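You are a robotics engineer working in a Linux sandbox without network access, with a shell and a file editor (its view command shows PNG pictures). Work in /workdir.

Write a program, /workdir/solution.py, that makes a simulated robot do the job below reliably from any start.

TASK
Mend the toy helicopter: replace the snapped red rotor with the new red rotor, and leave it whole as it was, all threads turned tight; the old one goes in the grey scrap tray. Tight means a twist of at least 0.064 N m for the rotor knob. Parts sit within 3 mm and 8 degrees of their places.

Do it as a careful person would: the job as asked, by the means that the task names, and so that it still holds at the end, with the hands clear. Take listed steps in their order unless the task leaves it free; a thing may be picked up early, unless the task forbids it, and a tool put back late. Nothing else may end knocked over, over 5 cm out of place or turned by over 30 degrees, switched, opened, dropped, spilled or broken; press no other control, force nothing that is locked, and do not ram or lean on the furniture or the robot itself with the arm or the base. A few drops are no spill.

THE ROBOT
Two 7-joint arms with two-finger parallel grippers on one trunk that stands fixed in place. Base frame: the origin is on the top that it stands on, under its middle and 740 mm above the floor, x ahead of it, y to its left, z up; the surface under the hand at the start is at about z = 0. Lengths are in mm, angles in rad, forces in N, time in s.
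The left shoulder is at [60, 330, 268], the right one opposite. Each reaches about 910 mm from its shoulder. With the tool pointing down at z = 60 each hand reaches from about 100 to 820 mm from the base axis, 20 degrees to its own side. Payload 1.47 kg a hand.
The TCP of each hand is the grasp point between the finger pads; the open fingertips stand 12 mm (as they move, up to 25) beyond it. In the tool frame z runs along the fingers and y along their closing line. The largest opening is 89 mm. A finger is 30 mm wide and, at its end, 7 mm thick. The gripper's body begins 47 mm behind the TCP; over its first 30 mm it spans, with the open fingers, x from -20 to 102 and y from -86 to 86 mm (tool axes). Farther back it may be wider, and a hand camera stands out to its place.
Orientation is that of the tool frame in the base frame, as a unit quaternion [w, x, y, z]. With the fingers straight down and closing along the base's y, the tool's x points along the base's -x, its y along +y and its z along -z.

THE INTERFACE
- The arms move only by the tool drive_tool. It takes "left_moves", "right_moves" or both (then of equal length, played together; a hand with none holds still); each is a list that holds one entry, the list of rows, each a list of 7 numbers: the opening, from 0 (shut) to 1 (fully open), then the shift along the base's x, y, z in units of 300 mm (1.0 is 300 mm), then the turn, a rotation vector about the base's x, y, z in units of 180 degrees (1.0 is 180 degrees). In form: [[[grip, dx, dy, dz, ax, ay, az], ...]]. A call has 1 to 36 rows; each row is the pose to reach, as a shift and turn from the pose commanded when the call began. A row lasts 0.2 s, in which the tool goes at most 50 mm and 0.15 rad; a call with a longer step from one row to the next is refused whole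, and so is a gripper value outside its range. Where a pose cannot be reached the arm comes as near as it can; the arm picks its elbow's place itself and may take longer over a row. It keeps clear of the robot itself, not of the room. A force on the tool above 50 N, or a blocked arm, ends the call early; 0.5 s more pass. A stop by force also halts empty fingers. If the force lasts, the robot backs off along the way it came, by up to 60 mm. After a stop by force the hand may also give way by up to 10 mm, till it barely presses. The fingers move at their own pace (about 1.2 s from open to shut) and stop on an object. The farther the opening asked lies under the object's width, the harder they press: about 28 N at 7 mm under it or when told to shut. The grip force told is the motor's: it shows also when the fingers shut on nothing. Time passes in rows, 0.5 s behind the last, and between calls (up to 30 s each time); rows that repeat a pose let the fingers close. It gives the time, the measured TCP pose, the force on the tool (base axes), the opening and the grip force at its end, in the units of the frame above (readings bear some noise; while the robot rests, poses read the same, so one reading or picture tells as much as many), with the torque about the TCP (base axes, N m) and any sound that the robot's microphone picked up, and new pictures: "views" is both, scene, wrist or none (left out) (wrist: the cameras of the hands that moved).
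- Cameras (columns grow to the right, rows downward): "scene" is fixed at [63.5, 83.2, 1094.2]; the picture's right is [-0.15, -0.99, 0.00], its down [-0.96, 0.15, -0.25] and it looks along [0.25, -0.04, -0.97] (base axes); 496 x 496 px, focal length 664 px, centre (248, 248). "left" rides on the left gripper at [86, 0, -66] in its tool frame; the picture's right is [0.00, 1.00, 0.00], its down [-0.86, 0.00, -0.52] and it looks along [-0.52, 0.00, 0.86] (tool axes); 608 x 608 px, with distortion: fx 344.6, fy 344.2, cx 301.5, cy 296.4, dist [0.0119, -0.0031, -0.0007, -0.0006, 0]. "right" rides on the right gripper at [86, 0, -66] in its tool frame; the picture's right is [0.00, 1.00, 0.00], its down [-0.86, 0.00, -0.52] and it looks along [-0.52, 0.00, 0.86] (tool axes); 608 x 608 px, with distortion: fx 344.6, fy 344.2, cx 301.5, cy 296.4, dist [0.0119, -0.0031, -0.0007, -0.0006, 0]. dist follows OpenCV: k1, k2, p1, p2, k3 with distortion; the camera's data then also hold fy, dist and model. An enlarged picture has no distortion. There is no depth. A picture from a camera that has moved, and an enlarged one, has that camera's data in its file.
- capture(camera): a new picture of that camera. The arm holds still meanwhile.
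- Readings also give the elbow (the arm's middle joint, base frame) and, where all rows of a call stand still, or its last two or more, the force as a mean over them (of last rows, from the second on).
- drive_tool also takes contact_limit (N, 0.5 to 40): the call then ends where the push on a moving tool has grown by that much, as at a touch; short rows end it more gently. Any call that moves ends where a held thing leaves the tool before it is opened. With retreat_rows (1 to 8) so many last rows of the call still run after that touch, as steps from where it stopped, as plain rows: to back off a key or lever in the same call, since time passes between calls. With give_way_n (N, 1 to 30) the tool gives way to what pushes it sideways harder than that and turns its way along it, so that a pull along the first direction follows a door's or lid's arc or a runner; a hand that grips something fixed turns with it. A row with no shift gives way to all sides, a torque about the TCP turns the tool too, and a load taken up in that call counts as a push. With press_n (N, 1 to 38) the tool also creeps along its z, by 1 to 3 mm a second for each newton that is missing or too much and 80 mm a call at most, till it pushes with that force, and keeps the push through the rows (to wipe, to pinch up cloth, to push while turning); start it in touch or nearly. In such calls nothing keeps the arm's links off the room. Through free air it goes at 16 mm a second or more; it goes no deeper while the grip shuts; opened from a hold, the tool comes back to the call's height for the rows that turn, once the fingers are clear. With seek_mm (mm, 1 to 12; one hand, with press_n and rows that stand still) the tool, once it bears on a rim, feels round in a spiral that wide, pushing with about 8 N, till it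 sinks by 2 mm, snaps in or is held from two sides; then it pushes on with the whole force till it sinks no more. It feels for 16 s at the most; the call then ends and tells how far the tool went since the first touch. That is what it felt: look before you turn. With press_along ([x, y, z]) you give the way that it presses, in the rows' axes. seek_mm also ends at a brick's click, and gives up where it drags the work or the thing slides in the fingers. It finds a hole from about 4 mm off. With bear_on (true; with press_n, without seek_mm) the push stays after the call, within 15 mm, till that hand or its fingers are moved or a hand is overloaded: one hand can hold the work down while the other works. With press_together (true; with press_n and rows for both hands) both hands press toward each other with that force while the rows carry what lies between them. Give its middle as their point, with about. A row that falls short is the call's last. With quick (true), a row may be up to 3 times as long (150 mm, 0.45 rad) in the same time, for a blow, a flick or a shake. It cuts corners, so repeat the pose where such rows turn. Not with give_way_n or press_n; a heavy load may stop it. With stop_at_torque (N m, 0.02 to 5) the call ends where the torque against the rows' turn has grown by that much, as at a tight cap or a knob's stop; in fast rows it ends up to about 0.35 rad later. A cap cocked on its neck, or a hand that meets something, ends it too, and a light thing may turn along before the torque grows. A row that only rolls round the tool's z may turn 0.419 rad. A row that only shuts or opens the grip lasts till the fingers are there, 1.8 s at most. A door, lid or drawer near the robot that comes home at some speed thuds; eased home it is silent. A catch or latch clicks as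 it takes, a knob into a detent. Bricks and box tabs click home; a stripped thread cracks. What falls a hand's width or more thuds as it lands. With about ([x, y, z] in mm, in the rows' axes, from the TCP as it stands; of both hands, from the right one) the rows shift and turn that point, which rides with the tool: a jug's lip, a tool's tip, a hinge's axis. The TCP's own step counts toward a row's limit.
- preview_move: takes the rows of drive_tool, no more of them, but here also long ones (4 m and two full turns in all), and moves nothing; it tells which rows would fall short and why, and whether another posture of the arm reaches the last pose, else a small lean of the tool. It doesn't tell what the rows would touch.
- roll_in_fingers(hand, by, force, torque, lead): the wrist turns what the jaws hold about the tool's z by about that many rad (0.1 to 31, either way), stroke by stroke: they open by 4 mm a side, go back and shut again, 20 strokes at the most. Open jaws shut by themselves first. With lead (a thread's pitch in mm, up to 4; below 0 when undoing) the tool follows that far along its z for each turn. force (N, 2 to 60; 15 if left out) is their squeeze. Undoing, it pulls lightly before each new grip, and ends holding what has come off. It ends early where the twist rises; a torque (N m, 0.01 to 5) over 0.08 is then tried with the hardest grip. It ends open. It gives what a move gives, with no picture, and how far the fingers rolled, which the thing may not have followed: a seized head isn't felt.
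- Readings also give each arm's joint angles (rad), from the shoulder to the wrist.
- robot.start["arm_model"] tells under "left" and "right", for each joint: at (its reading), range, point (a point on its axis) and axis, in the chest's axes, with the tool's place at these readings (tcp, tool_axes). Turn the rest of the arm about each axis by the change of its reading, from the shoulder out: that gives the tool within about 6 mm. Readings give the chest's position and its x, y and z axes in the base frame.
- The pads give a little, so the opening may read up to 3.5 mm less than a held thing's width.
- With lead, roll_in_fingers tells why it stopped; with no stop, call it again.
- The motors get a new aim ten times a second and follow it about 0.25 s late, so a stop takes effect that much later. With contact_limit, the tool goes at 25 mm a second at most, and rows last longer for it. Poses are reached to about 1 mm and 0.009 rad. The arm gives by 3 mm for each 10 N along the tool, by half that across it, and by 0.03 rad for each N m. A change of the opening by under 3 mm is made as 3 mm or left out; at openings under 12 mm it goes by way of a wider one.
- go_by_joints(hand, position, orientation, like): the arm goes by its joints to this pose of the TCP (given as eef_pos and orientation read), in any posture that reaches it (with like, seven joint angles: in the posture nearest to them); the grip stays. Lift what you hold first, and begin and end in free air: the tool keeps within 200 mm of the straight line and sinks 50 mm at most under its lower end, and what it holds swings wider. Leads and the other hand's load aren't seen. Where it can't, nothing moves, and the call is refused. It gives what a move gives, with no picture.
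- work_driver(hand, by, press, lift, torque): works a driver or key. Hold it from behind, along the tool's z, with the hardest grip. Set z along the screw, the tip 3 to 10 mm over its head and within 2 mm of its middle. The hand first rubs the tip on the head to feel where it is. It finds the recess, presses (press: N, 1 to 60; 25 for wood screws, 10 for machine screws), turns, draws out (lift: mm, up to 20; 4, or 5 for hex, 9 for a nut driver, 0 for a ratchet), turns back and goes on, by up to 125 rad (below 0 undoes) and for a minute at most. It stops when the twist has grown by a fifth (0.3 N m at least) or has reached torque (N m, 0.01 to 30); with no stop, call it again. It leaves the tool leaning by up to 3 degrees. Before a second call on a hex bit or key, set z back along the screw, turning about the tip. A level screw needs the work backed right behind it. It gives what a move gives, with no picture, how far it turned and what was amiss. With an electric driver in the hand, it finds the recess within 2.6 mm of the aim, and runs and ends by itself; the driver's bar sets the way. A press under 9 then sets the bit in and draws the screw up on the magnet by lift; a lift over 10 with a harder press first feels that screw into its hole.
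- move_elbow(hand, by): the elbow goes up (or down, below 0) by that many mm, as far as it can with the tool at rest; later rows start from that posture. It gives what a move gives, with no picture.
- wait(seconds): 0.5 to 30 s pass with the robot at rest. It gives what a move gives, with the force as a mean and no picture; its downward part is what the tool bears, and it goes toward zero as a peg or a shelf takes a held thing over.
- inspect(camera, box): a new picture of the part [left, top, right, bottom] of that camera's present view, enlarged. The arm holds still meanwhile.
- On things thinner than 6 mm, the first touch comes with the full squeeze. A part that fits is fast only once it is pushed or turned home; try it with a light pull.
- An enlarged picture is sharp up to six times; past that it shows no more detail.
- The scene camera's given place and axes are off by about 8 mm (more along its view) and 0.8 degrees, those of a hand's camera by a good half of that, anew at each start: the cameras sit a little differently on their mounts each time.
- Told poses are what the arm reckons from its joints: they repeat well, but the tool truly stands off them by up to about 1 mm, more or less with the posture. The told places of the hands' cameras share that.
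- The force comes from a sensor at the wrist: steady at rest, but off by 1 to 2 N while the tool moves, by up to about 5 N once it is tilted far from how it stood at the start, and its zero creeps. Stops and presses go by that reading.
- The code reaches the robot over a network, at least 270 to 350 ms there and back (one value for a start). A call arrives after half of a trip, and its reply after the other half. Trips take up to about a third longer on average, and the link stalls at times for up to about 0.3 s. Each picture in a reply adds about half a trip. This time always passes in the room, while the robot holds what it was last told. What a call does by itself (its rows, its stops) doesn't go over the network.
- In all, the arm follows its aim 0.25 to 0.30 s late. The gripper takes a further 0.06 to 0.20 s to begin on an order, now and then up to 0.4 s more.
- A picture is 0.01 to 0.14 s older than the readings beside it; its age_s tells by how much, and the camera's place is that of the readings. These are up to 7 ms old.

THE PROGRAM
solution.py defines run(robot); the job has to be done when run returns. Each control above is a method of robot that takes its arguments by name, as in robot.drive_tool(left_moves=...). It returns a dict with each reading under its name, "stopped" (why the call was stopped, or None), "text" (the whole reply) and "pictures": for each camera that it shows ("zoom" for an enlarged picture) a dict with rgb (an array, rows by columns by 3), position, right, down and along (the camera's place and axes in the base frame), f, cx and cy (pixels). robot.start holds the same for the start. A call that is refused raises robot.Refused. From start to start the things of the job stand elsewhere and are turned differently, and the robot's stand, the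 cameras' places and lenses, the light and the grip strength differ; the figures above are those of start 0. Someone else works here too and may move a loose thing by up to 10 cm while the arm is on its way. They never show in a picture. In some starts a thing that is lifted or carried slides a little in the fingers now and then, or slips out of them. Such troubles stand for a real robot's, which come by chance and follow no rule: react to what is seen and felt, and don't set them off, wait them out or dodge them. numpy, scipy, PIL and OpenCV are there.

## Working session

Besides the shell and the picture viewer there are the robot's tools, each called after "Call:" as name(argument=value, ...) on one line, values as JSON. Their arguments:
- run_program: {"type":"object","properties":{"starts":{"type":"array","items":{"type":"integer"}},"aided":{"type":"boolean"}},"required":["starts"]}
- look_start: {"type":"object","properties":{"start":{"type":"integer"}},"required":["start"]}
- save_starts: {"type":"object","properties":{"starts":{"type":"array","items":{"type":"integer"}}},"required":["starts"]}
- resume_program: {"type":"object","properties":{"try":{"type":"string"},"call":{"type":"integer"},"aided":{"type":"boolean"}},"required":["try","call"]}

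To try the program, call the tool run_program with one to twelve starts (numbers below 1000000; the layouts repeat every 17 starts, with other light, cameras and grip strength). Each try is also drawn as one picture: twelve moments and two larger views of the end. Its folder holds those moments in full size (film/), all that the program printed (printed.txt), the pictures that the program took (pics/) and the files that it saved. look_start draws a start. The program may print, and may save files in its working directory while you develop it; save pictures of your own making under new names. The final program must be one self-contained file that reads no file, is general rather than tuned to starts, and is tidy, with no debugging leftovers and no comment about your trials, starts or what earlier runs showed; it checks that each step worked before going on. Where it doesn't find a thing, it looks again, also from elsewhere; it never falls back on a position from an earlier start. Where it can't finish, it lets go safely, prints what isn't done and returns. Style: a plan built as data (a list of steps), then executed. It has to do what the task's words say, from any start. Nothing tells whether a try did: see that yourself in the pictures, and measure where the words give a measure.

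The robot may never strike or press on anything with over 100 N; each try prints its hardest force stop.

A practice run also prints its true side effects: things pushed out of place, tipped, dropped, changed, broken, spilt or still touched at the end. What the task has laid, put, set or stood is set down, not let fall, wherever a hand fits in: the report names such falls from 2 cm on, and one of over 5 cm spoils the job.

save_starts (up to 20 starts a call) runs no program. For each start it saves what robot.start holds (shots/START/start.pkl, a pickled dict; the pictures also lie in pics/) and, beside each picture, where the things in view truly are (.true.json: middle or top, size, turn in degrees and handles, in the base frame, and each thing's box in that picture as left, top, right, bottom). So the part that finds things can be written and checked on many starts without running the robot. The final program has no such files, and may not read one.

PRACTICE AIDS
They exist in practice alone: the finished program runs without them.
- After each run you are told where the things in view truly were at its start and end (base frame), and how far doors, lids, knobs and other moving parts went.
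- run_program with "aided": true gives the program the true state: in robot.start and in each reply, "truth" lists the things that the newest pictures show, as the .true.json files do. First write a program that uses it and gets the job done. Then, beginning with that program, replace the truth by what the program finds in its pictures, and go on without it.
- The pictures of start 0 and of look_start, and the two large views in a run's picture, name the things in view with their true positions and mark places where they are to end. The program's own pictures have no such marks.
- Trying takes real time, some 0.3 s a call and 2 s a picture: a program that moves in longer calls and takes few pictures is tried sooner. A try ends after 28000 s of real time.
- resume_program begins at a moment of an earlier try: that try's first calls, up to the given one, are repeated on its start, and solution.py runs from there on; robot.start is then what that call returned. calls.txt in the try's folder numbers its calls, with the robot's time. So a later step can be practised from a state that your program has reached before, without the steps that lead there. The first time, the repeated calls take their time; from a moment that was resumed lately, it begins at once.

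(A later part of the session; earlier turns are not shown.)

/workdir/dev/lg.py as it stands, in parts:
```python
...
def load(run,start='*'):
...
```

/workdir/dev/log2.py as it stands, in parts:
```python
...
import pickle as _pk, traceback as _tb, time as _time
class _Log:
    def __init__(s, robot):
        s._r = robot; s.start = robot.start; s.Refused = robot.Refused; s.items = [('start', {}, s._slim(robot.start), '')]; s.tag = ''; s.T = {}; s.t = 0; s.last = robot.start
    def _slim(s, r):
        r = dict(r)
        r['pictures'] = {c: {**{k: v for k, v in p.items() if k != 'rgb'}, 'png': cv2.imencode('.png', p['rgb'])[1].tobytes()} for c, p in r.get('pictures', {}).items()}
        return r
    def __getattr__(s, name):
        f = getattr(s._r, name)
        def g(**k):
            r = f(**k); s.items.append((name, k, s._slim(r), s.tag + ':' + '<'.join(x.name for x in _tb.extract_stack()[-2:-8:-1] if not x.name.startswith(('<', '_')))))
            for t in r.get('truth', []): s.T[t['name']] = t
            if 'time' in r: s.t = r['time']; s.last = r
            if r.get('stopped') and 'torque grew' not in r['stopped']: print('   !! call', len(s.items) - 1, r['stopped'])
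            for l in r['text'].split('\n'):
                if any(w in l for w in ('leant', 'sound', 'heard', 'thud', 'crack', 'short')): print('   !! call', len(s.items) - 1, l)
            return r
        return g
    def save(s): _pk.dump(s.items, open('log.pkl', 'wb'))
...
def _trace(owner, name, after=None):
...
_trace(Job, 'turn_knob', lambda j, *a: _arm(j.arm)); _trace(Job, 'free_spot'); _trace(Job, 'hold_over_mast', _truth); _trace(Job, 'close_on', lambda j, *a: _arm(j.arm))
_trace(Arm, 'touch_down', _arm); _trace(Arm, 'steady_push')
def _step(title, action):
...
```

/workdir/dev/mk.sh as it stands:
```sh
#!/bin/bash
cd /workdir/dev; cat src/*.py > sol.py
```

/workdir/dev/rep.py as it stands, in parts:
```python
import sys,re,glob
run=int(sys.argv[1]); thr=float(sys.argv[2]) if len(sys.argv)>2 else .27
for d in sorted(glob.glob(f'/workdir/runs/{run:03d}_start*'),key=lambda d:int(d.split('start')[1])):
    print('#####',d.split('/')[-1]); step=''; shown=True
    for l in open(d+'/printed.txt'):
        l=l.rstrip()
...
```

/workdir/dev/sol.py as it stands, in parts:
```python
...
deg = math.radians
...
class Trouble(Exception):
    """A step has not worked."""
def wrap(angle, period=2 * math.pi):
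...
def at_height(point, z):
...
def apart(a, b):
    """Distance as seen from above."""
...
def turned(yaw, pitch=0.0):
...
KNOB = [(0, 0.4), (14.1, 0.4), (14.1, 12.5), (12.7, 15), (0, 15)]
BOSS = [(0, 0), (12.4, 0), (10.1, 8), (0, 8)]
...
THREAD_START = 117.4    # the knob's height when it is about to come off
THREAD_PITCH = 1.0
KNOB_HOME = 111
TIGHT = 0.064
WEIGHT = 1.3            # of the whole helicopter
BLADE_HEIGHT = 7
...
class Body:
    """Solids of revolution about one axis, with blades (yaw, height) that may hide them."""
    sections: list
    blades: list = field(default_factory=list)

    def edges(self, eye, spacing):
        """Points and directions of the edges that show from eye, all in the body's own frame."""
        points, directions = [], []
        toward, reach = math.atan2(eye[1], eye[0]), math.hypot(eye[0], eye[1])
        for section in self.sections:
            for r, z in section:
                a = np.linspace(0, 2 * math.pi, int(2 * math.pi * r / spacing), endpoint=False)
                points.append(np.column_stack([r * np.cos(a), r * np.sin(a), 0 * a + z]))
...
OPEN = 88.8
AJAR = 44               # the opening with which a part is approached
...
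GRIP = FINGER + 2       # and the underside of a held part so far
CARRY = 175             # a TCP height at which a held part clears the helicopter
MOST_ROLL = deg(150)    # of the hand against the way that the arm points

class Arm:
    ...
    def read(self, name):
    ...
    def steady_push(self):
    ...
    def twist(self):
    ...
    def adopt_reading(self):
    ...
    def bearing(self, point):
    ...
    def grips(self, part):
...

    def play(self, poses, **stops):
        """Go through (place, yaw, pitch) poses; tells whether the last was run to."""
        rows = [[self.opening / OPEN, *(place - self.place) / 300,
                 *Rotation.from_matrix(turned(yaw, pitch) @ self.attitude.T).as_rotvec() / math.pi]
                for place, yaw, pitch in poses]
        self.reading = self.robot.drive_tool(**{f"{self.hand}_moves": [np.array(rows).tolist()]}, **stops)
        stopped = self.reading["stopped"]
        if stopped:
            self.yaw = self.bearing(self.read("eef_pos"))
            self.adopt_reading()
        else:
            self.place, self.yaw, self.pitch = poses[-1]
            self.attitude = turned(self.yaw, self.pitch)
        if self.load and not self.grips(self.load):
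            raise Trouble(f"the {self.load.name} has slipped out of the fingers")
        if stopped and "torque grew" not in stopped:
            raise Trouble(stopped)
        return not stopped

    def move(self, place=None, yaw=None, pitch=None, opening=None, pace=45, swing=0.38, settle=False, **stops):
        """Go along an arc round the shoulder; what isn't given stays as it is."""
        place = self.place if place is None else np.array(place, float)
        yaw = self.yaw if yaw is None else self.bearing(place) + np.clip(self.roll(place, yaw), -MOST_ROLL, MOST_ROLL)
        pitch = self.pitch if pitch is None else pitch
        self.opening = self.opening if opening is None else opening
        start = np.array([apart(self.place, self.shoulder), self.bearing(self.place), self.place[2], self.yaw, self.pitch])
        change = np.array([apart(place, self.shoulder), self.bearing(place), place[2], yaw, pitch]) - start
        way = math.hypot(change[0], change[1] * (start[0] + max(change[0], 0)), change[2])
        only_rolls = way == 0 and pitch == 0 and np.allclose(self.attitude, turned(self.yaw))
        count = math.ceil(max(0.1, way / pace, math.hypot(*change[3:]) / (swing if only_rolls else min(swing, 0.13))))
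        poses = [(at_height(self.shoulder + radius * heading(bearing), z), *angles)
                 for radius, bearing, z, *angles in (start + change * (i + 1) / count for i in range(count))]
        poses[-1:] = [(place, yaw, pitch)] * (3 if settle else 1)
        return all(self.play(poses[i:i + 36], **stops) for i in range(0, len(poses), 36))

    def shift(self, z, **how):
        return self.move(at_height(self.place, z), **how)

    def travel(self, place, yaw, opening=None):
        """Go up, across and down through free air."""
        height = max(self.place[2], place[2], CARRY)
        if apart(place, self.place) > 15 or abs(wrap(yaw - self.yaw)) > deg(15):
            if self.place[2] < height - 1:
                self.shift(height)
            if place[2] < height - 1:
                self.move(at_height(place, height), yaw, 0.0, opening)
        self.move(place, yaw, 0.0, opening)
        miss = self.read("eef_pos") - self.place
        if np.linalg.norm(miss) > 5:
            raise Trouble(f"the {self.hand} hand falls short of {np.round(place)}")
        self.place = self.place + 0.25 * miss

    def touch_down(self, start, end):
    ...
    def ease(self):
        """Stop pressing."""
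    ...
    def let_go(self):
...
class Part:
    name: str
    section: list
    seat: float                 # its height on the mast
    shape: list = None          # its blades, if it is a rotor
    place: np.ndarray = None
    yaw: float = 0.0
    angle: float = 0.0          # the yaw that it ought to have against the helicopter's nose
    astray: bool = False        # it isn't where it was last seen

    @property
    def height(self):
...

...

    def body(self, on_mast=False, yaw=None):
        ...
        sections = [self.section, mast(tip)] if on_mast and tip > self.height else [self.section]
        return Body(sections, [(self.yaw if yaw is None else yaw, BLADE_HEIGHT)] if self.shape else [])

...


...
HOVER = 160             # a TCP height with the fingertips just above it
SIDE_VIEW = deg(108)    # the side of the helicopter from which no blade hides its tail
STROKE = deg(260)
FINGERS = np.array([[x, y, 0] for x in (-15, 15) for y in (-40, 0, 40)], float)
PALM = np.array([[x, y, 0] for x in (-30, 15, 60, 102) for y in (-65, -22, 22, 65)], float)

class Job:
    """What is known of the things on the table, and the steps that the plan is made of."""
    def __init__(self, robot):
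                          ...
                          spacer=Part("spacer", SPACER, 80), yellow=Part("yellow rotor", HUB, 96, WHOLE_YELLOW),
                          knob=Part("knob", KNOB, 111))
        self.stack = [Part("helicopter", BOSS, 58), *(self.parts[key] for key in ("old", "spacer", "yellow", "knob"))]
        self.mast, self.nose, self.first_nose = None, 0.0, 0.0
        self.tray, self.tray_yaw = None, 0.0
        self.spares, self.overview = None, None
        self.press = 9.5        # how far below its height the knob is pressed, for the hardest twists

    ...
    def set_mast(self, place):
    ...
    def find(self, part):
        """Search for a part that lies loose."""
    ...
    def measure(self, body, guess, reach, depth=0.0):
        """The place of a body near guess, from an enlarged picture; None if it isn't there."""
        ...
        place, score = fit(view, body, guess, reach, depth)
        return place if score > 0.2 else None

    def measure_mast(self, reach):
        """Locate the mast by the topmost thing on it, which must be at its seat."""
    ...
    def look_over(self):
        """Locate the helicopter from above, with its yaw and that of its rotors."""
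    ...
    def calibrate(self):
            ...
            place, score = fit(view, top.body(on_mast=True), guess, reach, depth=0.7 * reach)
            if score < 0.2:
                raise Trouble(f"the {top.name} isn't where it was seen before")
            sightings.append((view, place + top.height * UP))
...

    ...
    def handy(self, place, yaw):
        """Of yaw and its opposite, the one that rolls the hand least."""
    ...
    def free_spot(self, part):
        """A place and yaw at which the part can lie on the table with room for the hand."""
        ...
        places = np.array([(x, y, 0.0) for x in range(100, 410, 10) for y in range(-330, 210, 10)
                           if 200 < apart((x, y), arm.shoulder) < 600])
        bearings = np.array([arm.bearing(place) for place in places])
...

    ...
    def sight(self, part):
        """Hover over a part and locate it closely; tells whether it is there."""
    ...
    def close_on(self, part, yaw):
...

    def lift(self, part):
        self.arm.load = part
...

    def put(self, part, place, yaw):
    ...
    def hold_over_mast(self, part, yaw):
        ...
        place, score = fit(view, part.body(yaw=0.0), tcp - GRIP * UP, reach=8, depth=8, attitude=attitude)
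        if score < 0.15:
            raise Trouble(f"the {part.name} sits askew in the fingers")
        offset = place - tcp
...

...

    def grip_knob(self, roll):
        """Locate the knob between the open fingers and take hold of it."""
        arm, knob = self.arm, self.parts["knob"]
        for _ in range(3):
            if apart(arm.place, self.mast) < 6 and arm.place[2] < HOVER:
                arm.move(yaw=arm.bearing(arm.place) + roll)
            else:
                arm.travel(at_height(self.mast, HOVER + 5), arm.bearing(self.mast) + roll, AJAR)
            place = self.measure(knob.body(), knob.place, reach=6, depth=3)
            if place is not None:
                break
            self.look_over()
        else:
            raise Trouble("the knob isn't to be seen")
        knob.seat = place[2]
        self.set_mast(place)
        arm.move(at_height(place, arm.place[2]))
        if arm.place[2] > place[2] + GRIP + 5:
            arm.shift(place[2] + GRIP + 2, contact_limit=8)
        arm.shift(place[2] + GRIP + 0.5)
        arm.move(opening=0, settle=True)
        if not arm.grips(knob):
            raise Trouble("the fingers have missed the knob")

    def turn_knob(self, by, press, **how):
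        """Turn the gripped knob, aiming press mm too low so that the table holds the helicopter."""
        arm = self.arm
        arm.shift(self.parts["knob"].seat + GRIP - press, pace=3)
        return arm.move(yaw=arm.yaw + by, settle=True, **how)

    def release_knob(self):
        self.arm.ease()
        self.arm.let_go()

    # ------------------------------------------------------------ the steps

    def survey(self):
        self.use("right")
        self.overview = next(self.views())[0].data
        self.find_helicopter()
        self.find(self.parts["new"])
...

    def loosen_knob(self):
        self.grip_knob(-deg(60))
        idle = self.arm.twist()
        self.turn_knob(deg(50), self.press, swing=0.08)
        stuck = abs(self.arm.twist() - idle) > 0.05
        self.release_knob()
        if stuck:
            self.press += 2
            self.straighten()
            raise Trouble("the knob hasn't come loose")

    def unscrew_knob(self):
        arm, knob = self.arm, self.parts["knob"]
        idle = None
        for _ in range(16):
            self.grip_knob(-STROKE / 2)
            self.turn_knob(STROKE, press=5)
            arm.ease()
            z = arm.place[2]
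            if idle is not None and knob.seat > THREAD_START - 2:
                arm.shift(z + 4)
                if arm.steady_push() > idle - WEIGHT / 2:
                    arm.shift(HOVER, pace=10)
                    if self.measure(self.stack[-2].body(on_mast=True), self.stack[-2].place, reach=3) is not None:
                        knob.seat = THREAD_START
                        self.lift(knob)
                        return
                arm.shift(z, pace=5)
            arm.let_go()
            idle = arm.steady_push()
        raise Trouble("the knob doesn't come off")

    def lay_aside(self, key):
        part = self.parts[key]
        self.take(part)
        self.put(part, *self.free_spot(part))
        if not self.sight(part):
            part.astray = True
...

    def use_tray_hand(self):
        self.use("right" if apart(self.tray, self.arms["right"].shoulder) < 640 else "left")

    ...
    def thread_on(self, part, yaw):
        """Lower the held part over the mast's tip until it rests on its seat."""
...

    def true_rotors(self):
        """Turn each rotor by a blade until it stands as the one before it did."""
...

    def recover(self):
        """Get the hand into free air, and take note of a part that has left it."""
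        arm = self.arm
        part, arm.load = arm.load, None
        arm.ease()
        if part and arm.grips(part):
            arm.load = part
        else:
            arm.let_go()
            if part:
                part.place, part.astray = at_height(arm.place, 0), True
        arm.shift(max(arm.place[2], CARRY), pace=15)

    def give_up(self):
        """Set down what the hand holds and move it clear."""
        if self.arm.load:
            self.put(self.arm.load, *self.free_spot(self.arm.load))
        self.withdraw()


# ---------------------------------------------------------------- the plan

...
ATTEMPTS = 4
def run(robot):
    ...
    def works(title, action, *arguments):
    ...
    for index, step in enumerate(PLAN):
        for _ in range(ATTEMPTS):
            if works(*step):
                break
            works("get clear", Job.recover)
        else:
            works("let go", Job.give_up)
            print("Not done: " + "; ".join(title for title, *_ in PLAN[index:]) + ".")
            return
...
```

```bash
cd /workdir/dev; python3 - <<'E'
import re
def sub(f,a,b):
    s=open('src/'+f).read(); assert s.count(a)==1,(f,a,s.count(a)); open('src/'+f,'w').write(s.replace(a,b))
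# arm
sub('60_arm.py','''MOST_ROLL = deg(150) ''','''CRAMPED = 235           # nearer to its shoulder than this, the hand may not get down to the table
MOST_ROLL = deg(150) ''')
s=open('src/60_arm.py').read()
a=s.index('    def play('); b=s.index('    def move(')
s=s[:a]+'''    def play(self, poses, **stops):
        """Go through (place, yaw, pitch) poses."""
        rows = [[self.opening / OPEN, *(place - self.place) / 300,
                 *Rotation.from_matrix(turned(yaw, pitch) @ self.attitude.T).as_rotvec() / math.pi]
                for place, yaw, pitch in poses]
        self.reading = self.robot.drive_tool(**{f"{self.hand}_moves": [np.array(rows).tolist()]}, **stops)
        self.place, self.yaw, self.pitch = poses[-1]
        self.attitude = turned(self.yaw, self.pitch)
        trouble = self.reading["stopped"]
        give = 3.5 + 0.8 * np.linalg.norm(self.read("ft_force"))
        if not trouble and np.linalg.norm(self.read("eef_pos") - self.place) > give:
            trouble = f"the {self.hand} hand falls short of {np.round(self.place)}"
            if apart(self.place, self.shoulder) < CRAMPED:
                self.reading = self.robot.move_elbow(hand=self.hand, by=-100)
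        if trouble:
            self.yaw = self.bearing(self.read("eef_pos"))
            self.adopt_reading()
        if self.load and not self.grips(self.load):
            trouble = f"the {self.load.name} has slipped out of the fingers"
        if trouble:
            raise Trouble(trouble)

'''+s[b:]
s=s.replace('''        return all(self.play(poses[i:i + 36], **stops) for i in range(0, len(poses), 36))
''','''        for first in range(0, len(poses), 36):
            self.play(poses[first:first + 36], **stops)
''').replace("        return self.move(at_height(self.place, z), **how)","        self.move(at_height(self.place, z), **how)")
s=s.replace('''        miss = self.read("eef_pos") - self.place
        if np.linalg.norm(miss) > 5:
            raise Trouble(f"the {self.hand} hand falls short of {np.round(place)}")
        self.place = self.place + 0.25 * miss
''','''        self.place = self.place + 0.25 * (self.read("eef_pos") - self.place)
''')
open('src/60_arm.py','w').write(s)

# outline
sub('40_outline.py','''    sections: list
    blades''','''    sections: list
    least: float            # the support from which it counts as seen
    blades''')
# job
J='70_job.py'
sub(J,'''    shape: list = None          # its blades, if it is a rotor
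''','''    shape: list = None          # its blades, if it is a rotor
    faint: bool = False         # few of its edges stand out
''')
sub(J,'''        return Body(sections, [(self.yaw if yaw is None else yaw, BLADE_HEIGHT)] if self.shape else [])''',
'''        blades = [(self.yaw if yaw is None else yaw, BLADE_HEIGHT)] if self.shape else []
        return Body(sections, 0.15 if self.faint else 0.21, blades)''')
sub(J,'Part("knob", KNOB, 111))','Part("knob", KNOB, KNOB_HOME, faint=True))')
sub(J,'''        self.stack = [Part("helicopter", BOSS, 58), *(''','''        self.stack = [Part("helicopter", BOSS, 58, faint=True),
                      *(''')
sub(J,'''        self.tray, self.tray_yaw = None, 0.0
''','''        self.creep = np.zeros(3)    # how far the work on the knob has shifted the helicopter
        self.tray, self.tray_yaw = None, 0.0
''')
sub(J,'return place if score > 0.2 else None','return place if score > body.least else None')
sub(J,'''            if score < 0.2:
                raise Trouble(f"the {top.name} isn't where''','''            if score < top.body().least:
                raise Trouble(f"the {top.name} isn't where''')
sub(J,'if 200 < apart((x, y), arm.shoulder) < 600','if CRAMPED < apart((x, y), arm.shoulder) < 600')
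s=open('src/'+J).read()
def swap(name,nxt,new):
    global s
    a=s.index('    def '+name+'('); b=s.index(nxt,a+10)
    s=s[:a]+new.lstrip('\n')+'\n'+s[b:]
swap('take','    def lift(','''
    def locate(self, part):
        """Hover over a part, searching for it if it isn't where it was."""
        for _ in range(3):
            if part.astray:
                self.find(part)
            if self.sight(part):
                return
            part.astray = part not in self.stack
        raise Trouble(f"the {part.name} can't be located")

    def take(self, part):
        arm = self.arm
        if arm.load is not part:
            self.locate(part)
            self.close_on(part, arm.yaw + wrap(part.yaw - arm.yaw, math.pi) if part.shape else None)
            self.lift(part)
''')
swap('grip_knob','    def release_knob(','''
    def grip_knob(self, roll):
        """Locate the knob between the open fingers and take hold of it."""
        arm, knob = self.arm, self.parts["knob"]
        for _ in range(3):
            if apart(arm.place, self.mast) < 6 and arm.place[2] < HOVER:
                arm.move(yaw=arm.bearing(arm.place) + roll)
            else:
                arm.travel(at_height(self.mast, HOVER + 5), arm.bearing(self.mast) + roll, AJAR)
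            place = self.measure(knob.body(), knob.place, reach=6, depth=3)
            if place is not None:
                break
            self.look_over()
        else:
            raise Trouble("the knob isn't to be seen")
        knob.seat = place[2]
        self.creep += at_height(place, 0) - self.mast
        self.set_mast(place)
        arm.move(at_height(place, arm.place[2]))
        if arm.place[2] > place[2] + GRIP + 5:
            arm.shift(place[2] + GRIP + 2, contact_limit=8)
        arm.shift(place[2] + GRIP + 0.5)
        arm.move(opening=0, settle=True)
        if not arm.grips(knob):
            raise Trouble("the fingers have missed the knob")

    def press_knob(self, depth):
        """Aim so many mm too low with the gripped knob, so that the table holds the helicopter."""
        self.arm.shift(self.parts["knob"].seat + GRIP - depth, pace=3)

    def turn_knob(self, by, swing=0.38):
        self.arm.move(yaw=self.arm.yaw + by, swing=swing, settle=True)

    def knob_holds(self, idle):
        """Lift the gripped knob a little; tells whether the helicopter hangs from it."""
        arm = self.arm
        arm.ease()
        z = arm.place[2]
        arm.shift(z + 4)
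        holds = arm.steady_push() < idle - WEIGHT / 2
        if holds:
            arm.shift(z, pace=2)
        return holds
''')
swap('loosen_knob','    def use_tray_hand(','''
    def loosen_knob(self):
        self.grip_knob(-deg(60))
        idle = self.arm.twist()
        self.press_knob(self.firm)
        self.turn_knob(deg(50), swing=0.08)
        stuck = abs(self.arm.twist() - idle) > 0.05
        self.release_knob()
        if stuck:
            self.firm += 2
            self.straighten()
            raise Trouble("the knob hasn't come loose")

    def unscrew_knob(self):
        arm, knob = self.arm, self.parts["knob"]
        idle = None
        for _ in range(16):
            if knob not in self.stack:
                return
            self.grip_knob(-STROKE / 2)
            self.press_knob(LIGHT)
            self.turn_knob(STROKE)
            if idle is not None and knob.seat > THREAD_START - 2 and not self.knob_holds(idle):
                knob.seat = THREAD_START
                self.lift(knob)
            else:
                self.release_knob()
                idle = arm.steady_push()
        raise Trouble("the knob doesn't come off")

    def lay_aside(self, key):
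        part = self.parts[key]
        if part in self.stack or part is self.arm.load:
            self.take(part)
            self.put(part, *self.free_spot(part))
        self.locate(part)
''')
swap('mount','    def true_rotors(','''
    def add_to_stack(self, part):
        part.yaw, part.astray = self.arm.yaw, False
        self.stack.append(part)
        self.set_mast(self.mast)

    def mount(self, key):
        arm, part = self.arm, self.parts[key]
        if part not in self.stack:
            self.take(part)
            self.thread_on(part, self.handy(self.mast, self.nose + (part.angle if part.shape else SIDE_VIEW)))
            arm.let_go()
            self.add_to_stack(part)
            arm.shift(HOVER)
        if not self.measure_mast(reach=4):
            self.look_over()

    def start_knob(self):
        arm, knob = self.arm, self.parts["knob"]
        self.take(knob)
        self.thread_on(knob, arm.bearing(self.mast) + STROKE / 2)
        z = arm.place[2]
        arm.shift(z + 1.5)
        idle = arm.steady_push()
        arm.shift(z - 3, pace=3)
        self.turn_knob(-STROKE)
        if not self.knob_holds(idle):
            raise Trouble("the thread hasn't caught")
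        self.release_knob()
        knob.seat -= THREAD_PITCH * STROKE / (2 * math.pi)
        self.add_to_stack(knob)

    def screw_knob(self):
        """Whole strokes while the knob is high, then short steps till it resists."""
        arm, knob = self.arm, self.parts["knob"]
        for _ in range(14):
            self.grip_knob(STROKE / 2)
            idle, nearly_home = arm.twist(), knob.seat < KNOB_HOME + 1.7
            self.press_knob(LIGHT + 1.5 * nearly_home)
            for by in [STROKE / 12] * 12 if nearly_home else [STROKE]:
                self.turn_knob(-by)
                if nearly_home and abs(arm.twist() - idle) > 0.7 * TIGHT:
                    self.release_knob()
                    return
            self.release_knob()
        raise Trouble("the knob doesn't run home")

    def tighten_knob(self):
        """Turn on till the twist is well over the mark, or stays over it while the helicopter slides."""
        arm = self.arm
        self.grip_knob(STROKE / 2)
        idle, twists = arm.twist(), [0.7 * TIGHT]
        self.press_knob(self.firm)
        for _ in range(20):
            self.turn_knob(-deg(4 if twists[-1] > 0.5 * TIGHT else 12))
            twists.append(abs(arm.twist() - idle))
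            if sum(twists[-2:]) / 2 > 1.55 * TIGHT or min(twists[-5:]) > 1.2 * TIGHT:
                self.release_knob()
                return
        self.release_knob()
        self.firm += 1
        raise Trouble(f"the knob has only taken {max(twists[1:]):.2f} N m")

    def straighten(self):
        """If the helicopter has crept, lift it a little by its tight knob and put it back."""
        arm = self.arm
        for _ in range(4):
            self.look_over()
            error = wrap(self.first_nose - self.nose)
            if abs(error) < deg(10) and np.linalg.norm(self.creep) < 20:
                return
            self.grip_knob(-error / 2)
            z = arm.place[2]
            arm.shift(z + 4, pace=4)
            arm.move(arm.place - self.creep, arm.yaw + error, pace=4, swing=0.08)
            arm.shift(z - 0.5, pace=2, settle=True)
            self.release_knob()
            self.set_mast(self.mast - self.creep)
            self.nose, self.creep = self.nose + error, np.zeros(3)
        raise Trouble("the helicopter stays out of its place")
''')
a=s.index('    def recover(')
s=s[:a]+'''    def recover(self):
        """Get the hand into free air, and take note of a part that has left it."""
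        arm = self.arm
        part, arm.load = arm.load, None
        arm.ease()
        if part and arm.grips(part):
            arm.load = part
        else:
            arm.let_go()
            if part:
                part.place, part.astray = at_height(arm.place, 0), True
        arm.shift(max(arm.place[2], CARRY), pace=15)
        if part and part.astray and apart(part.place, self.mast) < 15:
            if self.measure(part.body(on_mast=True), at_height(self.mast, part.seat), reach=4) is not None:
                self.add_to_stack(part)

    def set_down(self):
        """Put what the hand holds on the table, to take it anew."""
        if self.arm.load:
            self.put(self.arm.load, *self.free_spot(self.arm.load))
'''
s=s.replace('''        self.press = 9.5        # how far below its height the knob is pressed, for the hardest twists''','''        self.firm = 9.5             # the depth by which the knob is pressed for the hardest twists''')
s=s.replace('''STROKE = deg(260)
''','''STROKE = deg(260)
LIGHT = 5               # the depth by which the knob is pressed while it runs freely
''')
s=s.replace("if score < 0.15:\n            raise Trouble(f\"the {part.name} sits askew","if score < 0.8 * part.body().least:\n            raise Trouble(f\"the {part.name} sits askew")
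open('src/'+J,'w').write(s)
sub('80_plan.py','''        for _ in range(ATTEMPTS):
            if works(*step):
                break
            works("get clear", Job.recover)
        else:
            works("let go", Job.give_up)
''','''        for attempt in range(ATTEMPTS):
            if works(*step):
                break
            works("get clear", Job.recover)
            if attempt > 0 and not works("set the part down", Job.set_down):
                works("get clear", Job.recover)
        else:
            works("move the hand clear", Job.withdraw)
''')
# logging to a file
s=open('log2.py').read()
s=s.replace("class _Log:","""_out = open('trace.txt', 'w'); _print = print
def print(*a):
    _print(*a, file=_out, flush=True)
    if not str(a[0]).startswith((' ', '==')): _print(*a)
class _Log:""")
s=s.replace("_trace(Arm, 'steady_push')","_trace(Arm, 'steady_push'); _trace(Job, 'knob_holds')")
open('log2.py','w').write(s)
s=open('rep.py').read().replace("/printed.txt","/trace.txt").replace("else .27","else .22"); open('rep.py','w').write(s)
E
./mk.sh; python3 -m pyflakes sol.py 2>/dev/null; python3 -c "import sol"; cat v10.py
```

```text
from lg import *
from sol import *
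import time
class R:
    pass
ims=[]
for s in range(9):
    L=load(14,s); T={}
    for n,k,r,t in L:
        for x in r.get('truth',[]): T.setdefault(x['name'],x)
    rb=R(); rb.start=L[0][2]; J=Job(rb); J.arm=J.arms['right']
    p=pics(L,'survey')[3]; J.overview=p; J.set_mast(np.array(T['rotor knob']['centre'])); J.nose=deg(T['toy helicopter']['yaw'])
    J.parts['new'].place=at_height(T['new red rotor']['centre'],4); J.parts['new'].yaw=deg(T['new red rotor']['yaw'])
    J.spares=J.parts['new'].place; J.tray=at_height(T['grey scrap tray']['centre'],0)
    v=View(p,np.zeros(6)); im=p['rgb'].copy(); t0=time.time()
    for key,c in (('knob',(255,0,255)),('yellow',(200,150,0)),('spacer',(0,0,255))):
        part=J.parts[key]; J.stack.remove(part)
        part.place,part.yaw=J.free_spot(part)
        print(s,key,part.place,round(math.degrees(part.yaw)),round(math.degrees(J.grip_yaw(part))),J.gaps(part,part.place[None],part.yaw,J.lying(part)).round(),round(time.time()-t0,1))
        for pts,r in ((np.vstack([FINGERS,part.cover(0,0)]),4),(PALM,1)):
            for u,w in v.project(part.place+pts@turned(part.yaw).T): cv2.circle(im,(int(u),int(w)),r,c,-1)
    ims.append(im[:420])
mont(ims,'/tmp/a.png',3,500)
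```

```bash
cd /workdir/dev; python3 - <<'E'
def sub(f,a,b):
    s=open('src/'+f).read(); assert s.count(a)==1,(f,a,s.count(a)); open('src/'+f,'w').write(s.replace(a,b))
sub('70_job.py','''        arm.shift(z + 4)
        holds = arm.steady_push() < idle - WEIGHT / 2
        if holds:
            arm.shift(z, pace=2)
        return holds
''','''        for height in (4, 12):
            arm.shift(z + height, pace=4)
            if arm.steady_push() < idle - WEIGHT / 2:
                arm.shift(z, pace=2)
                return True
        return False
''')
E
./mk.sh; timeout 500 python3 v10.py
```

```text
0 knob [ 300. -330.    0.] 60 60 [91.] 0.8
0 yellow [340.  40.   0.] 30 30 [33.] 1.3
0 spacer [ 380. -330.    0.] 105 105 [24.] 1.7
1 knob [ 160. -100.    0.] 345 345 [30.] 0.8
1 yellow [370. 150.   0.] 300 300 [18.] 1.3
1 spacer [ 310. -330.    0.] 90 90 [83.] 1.7
2 knob [350.  40.   0.] 345 345 [31.] 0.8
2 yellow [ 170. -120.    0.] 300 300 [33.] 1.3
2 spacer [380. -10.   0.] 285 285 [30.] 1.6
3 knob [400.  10.   0.] 75 75 [27.] 0.8
3 yellow [ 150. -110.    0.] 300 300 [25.] 1.3
3 spacer [340. 200.   0.] 105 105 [23.] 1.7
4 knob [ 150. -100.    0.] 15 15 [51.] 0.8
4 yellow [200. -40.   0.] 285 285 [24.] 1.3
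4 spacer [ 330. -330.    0.] 90 90 [92.] 1.6
5 knob [330. -10.   0.] 315 315 [30.] 0.8
5 yellow [ 170. -100.    0.] 285 285 [51.] 1.3
5 spacer [260. -60.   0.] 300 300 [32.] 1.7
6 knob [ 310. -320.    0.] 105 105 [86.] 0.9
6 yellow [130. -90.   0.] 60 60 [31.] 1.3
6 spacer [360. -70.   0.] 180 180 [8.] 1.7
7 knob [240. -30.   0.] 105 105 [25.] 0.8
7 yellow [360. 150.   0.] 75 75 [133.] 1.3
7 spacer [310. -20.   0.] 165 165 [24.] 1.7
8 knob [300.  50.   0.] 15 15 [19.] 0.9
8 yellow [350.  10.   0.] 105 105 [23.] 1.3
8 spacer [320. 130.   0.] 105 105 [20.] 1.7
```

View /tmp/a.png

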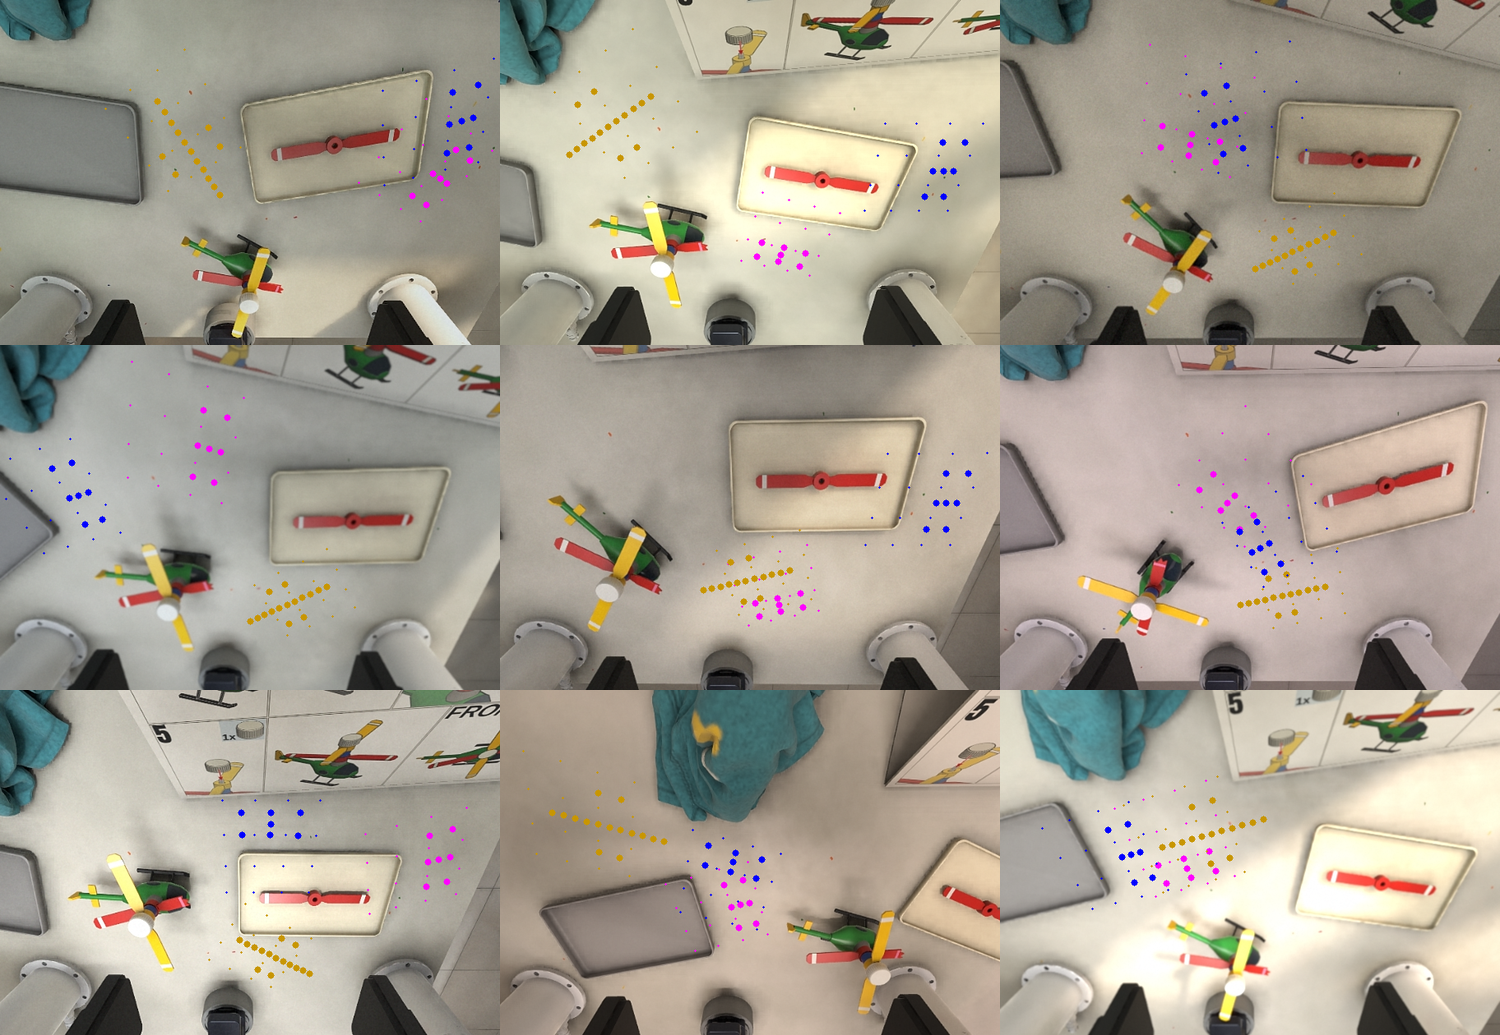

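```bash
cd /workdir/dev; cat sol.py log2.py > ../solution.py
```

```text
(no output)
```

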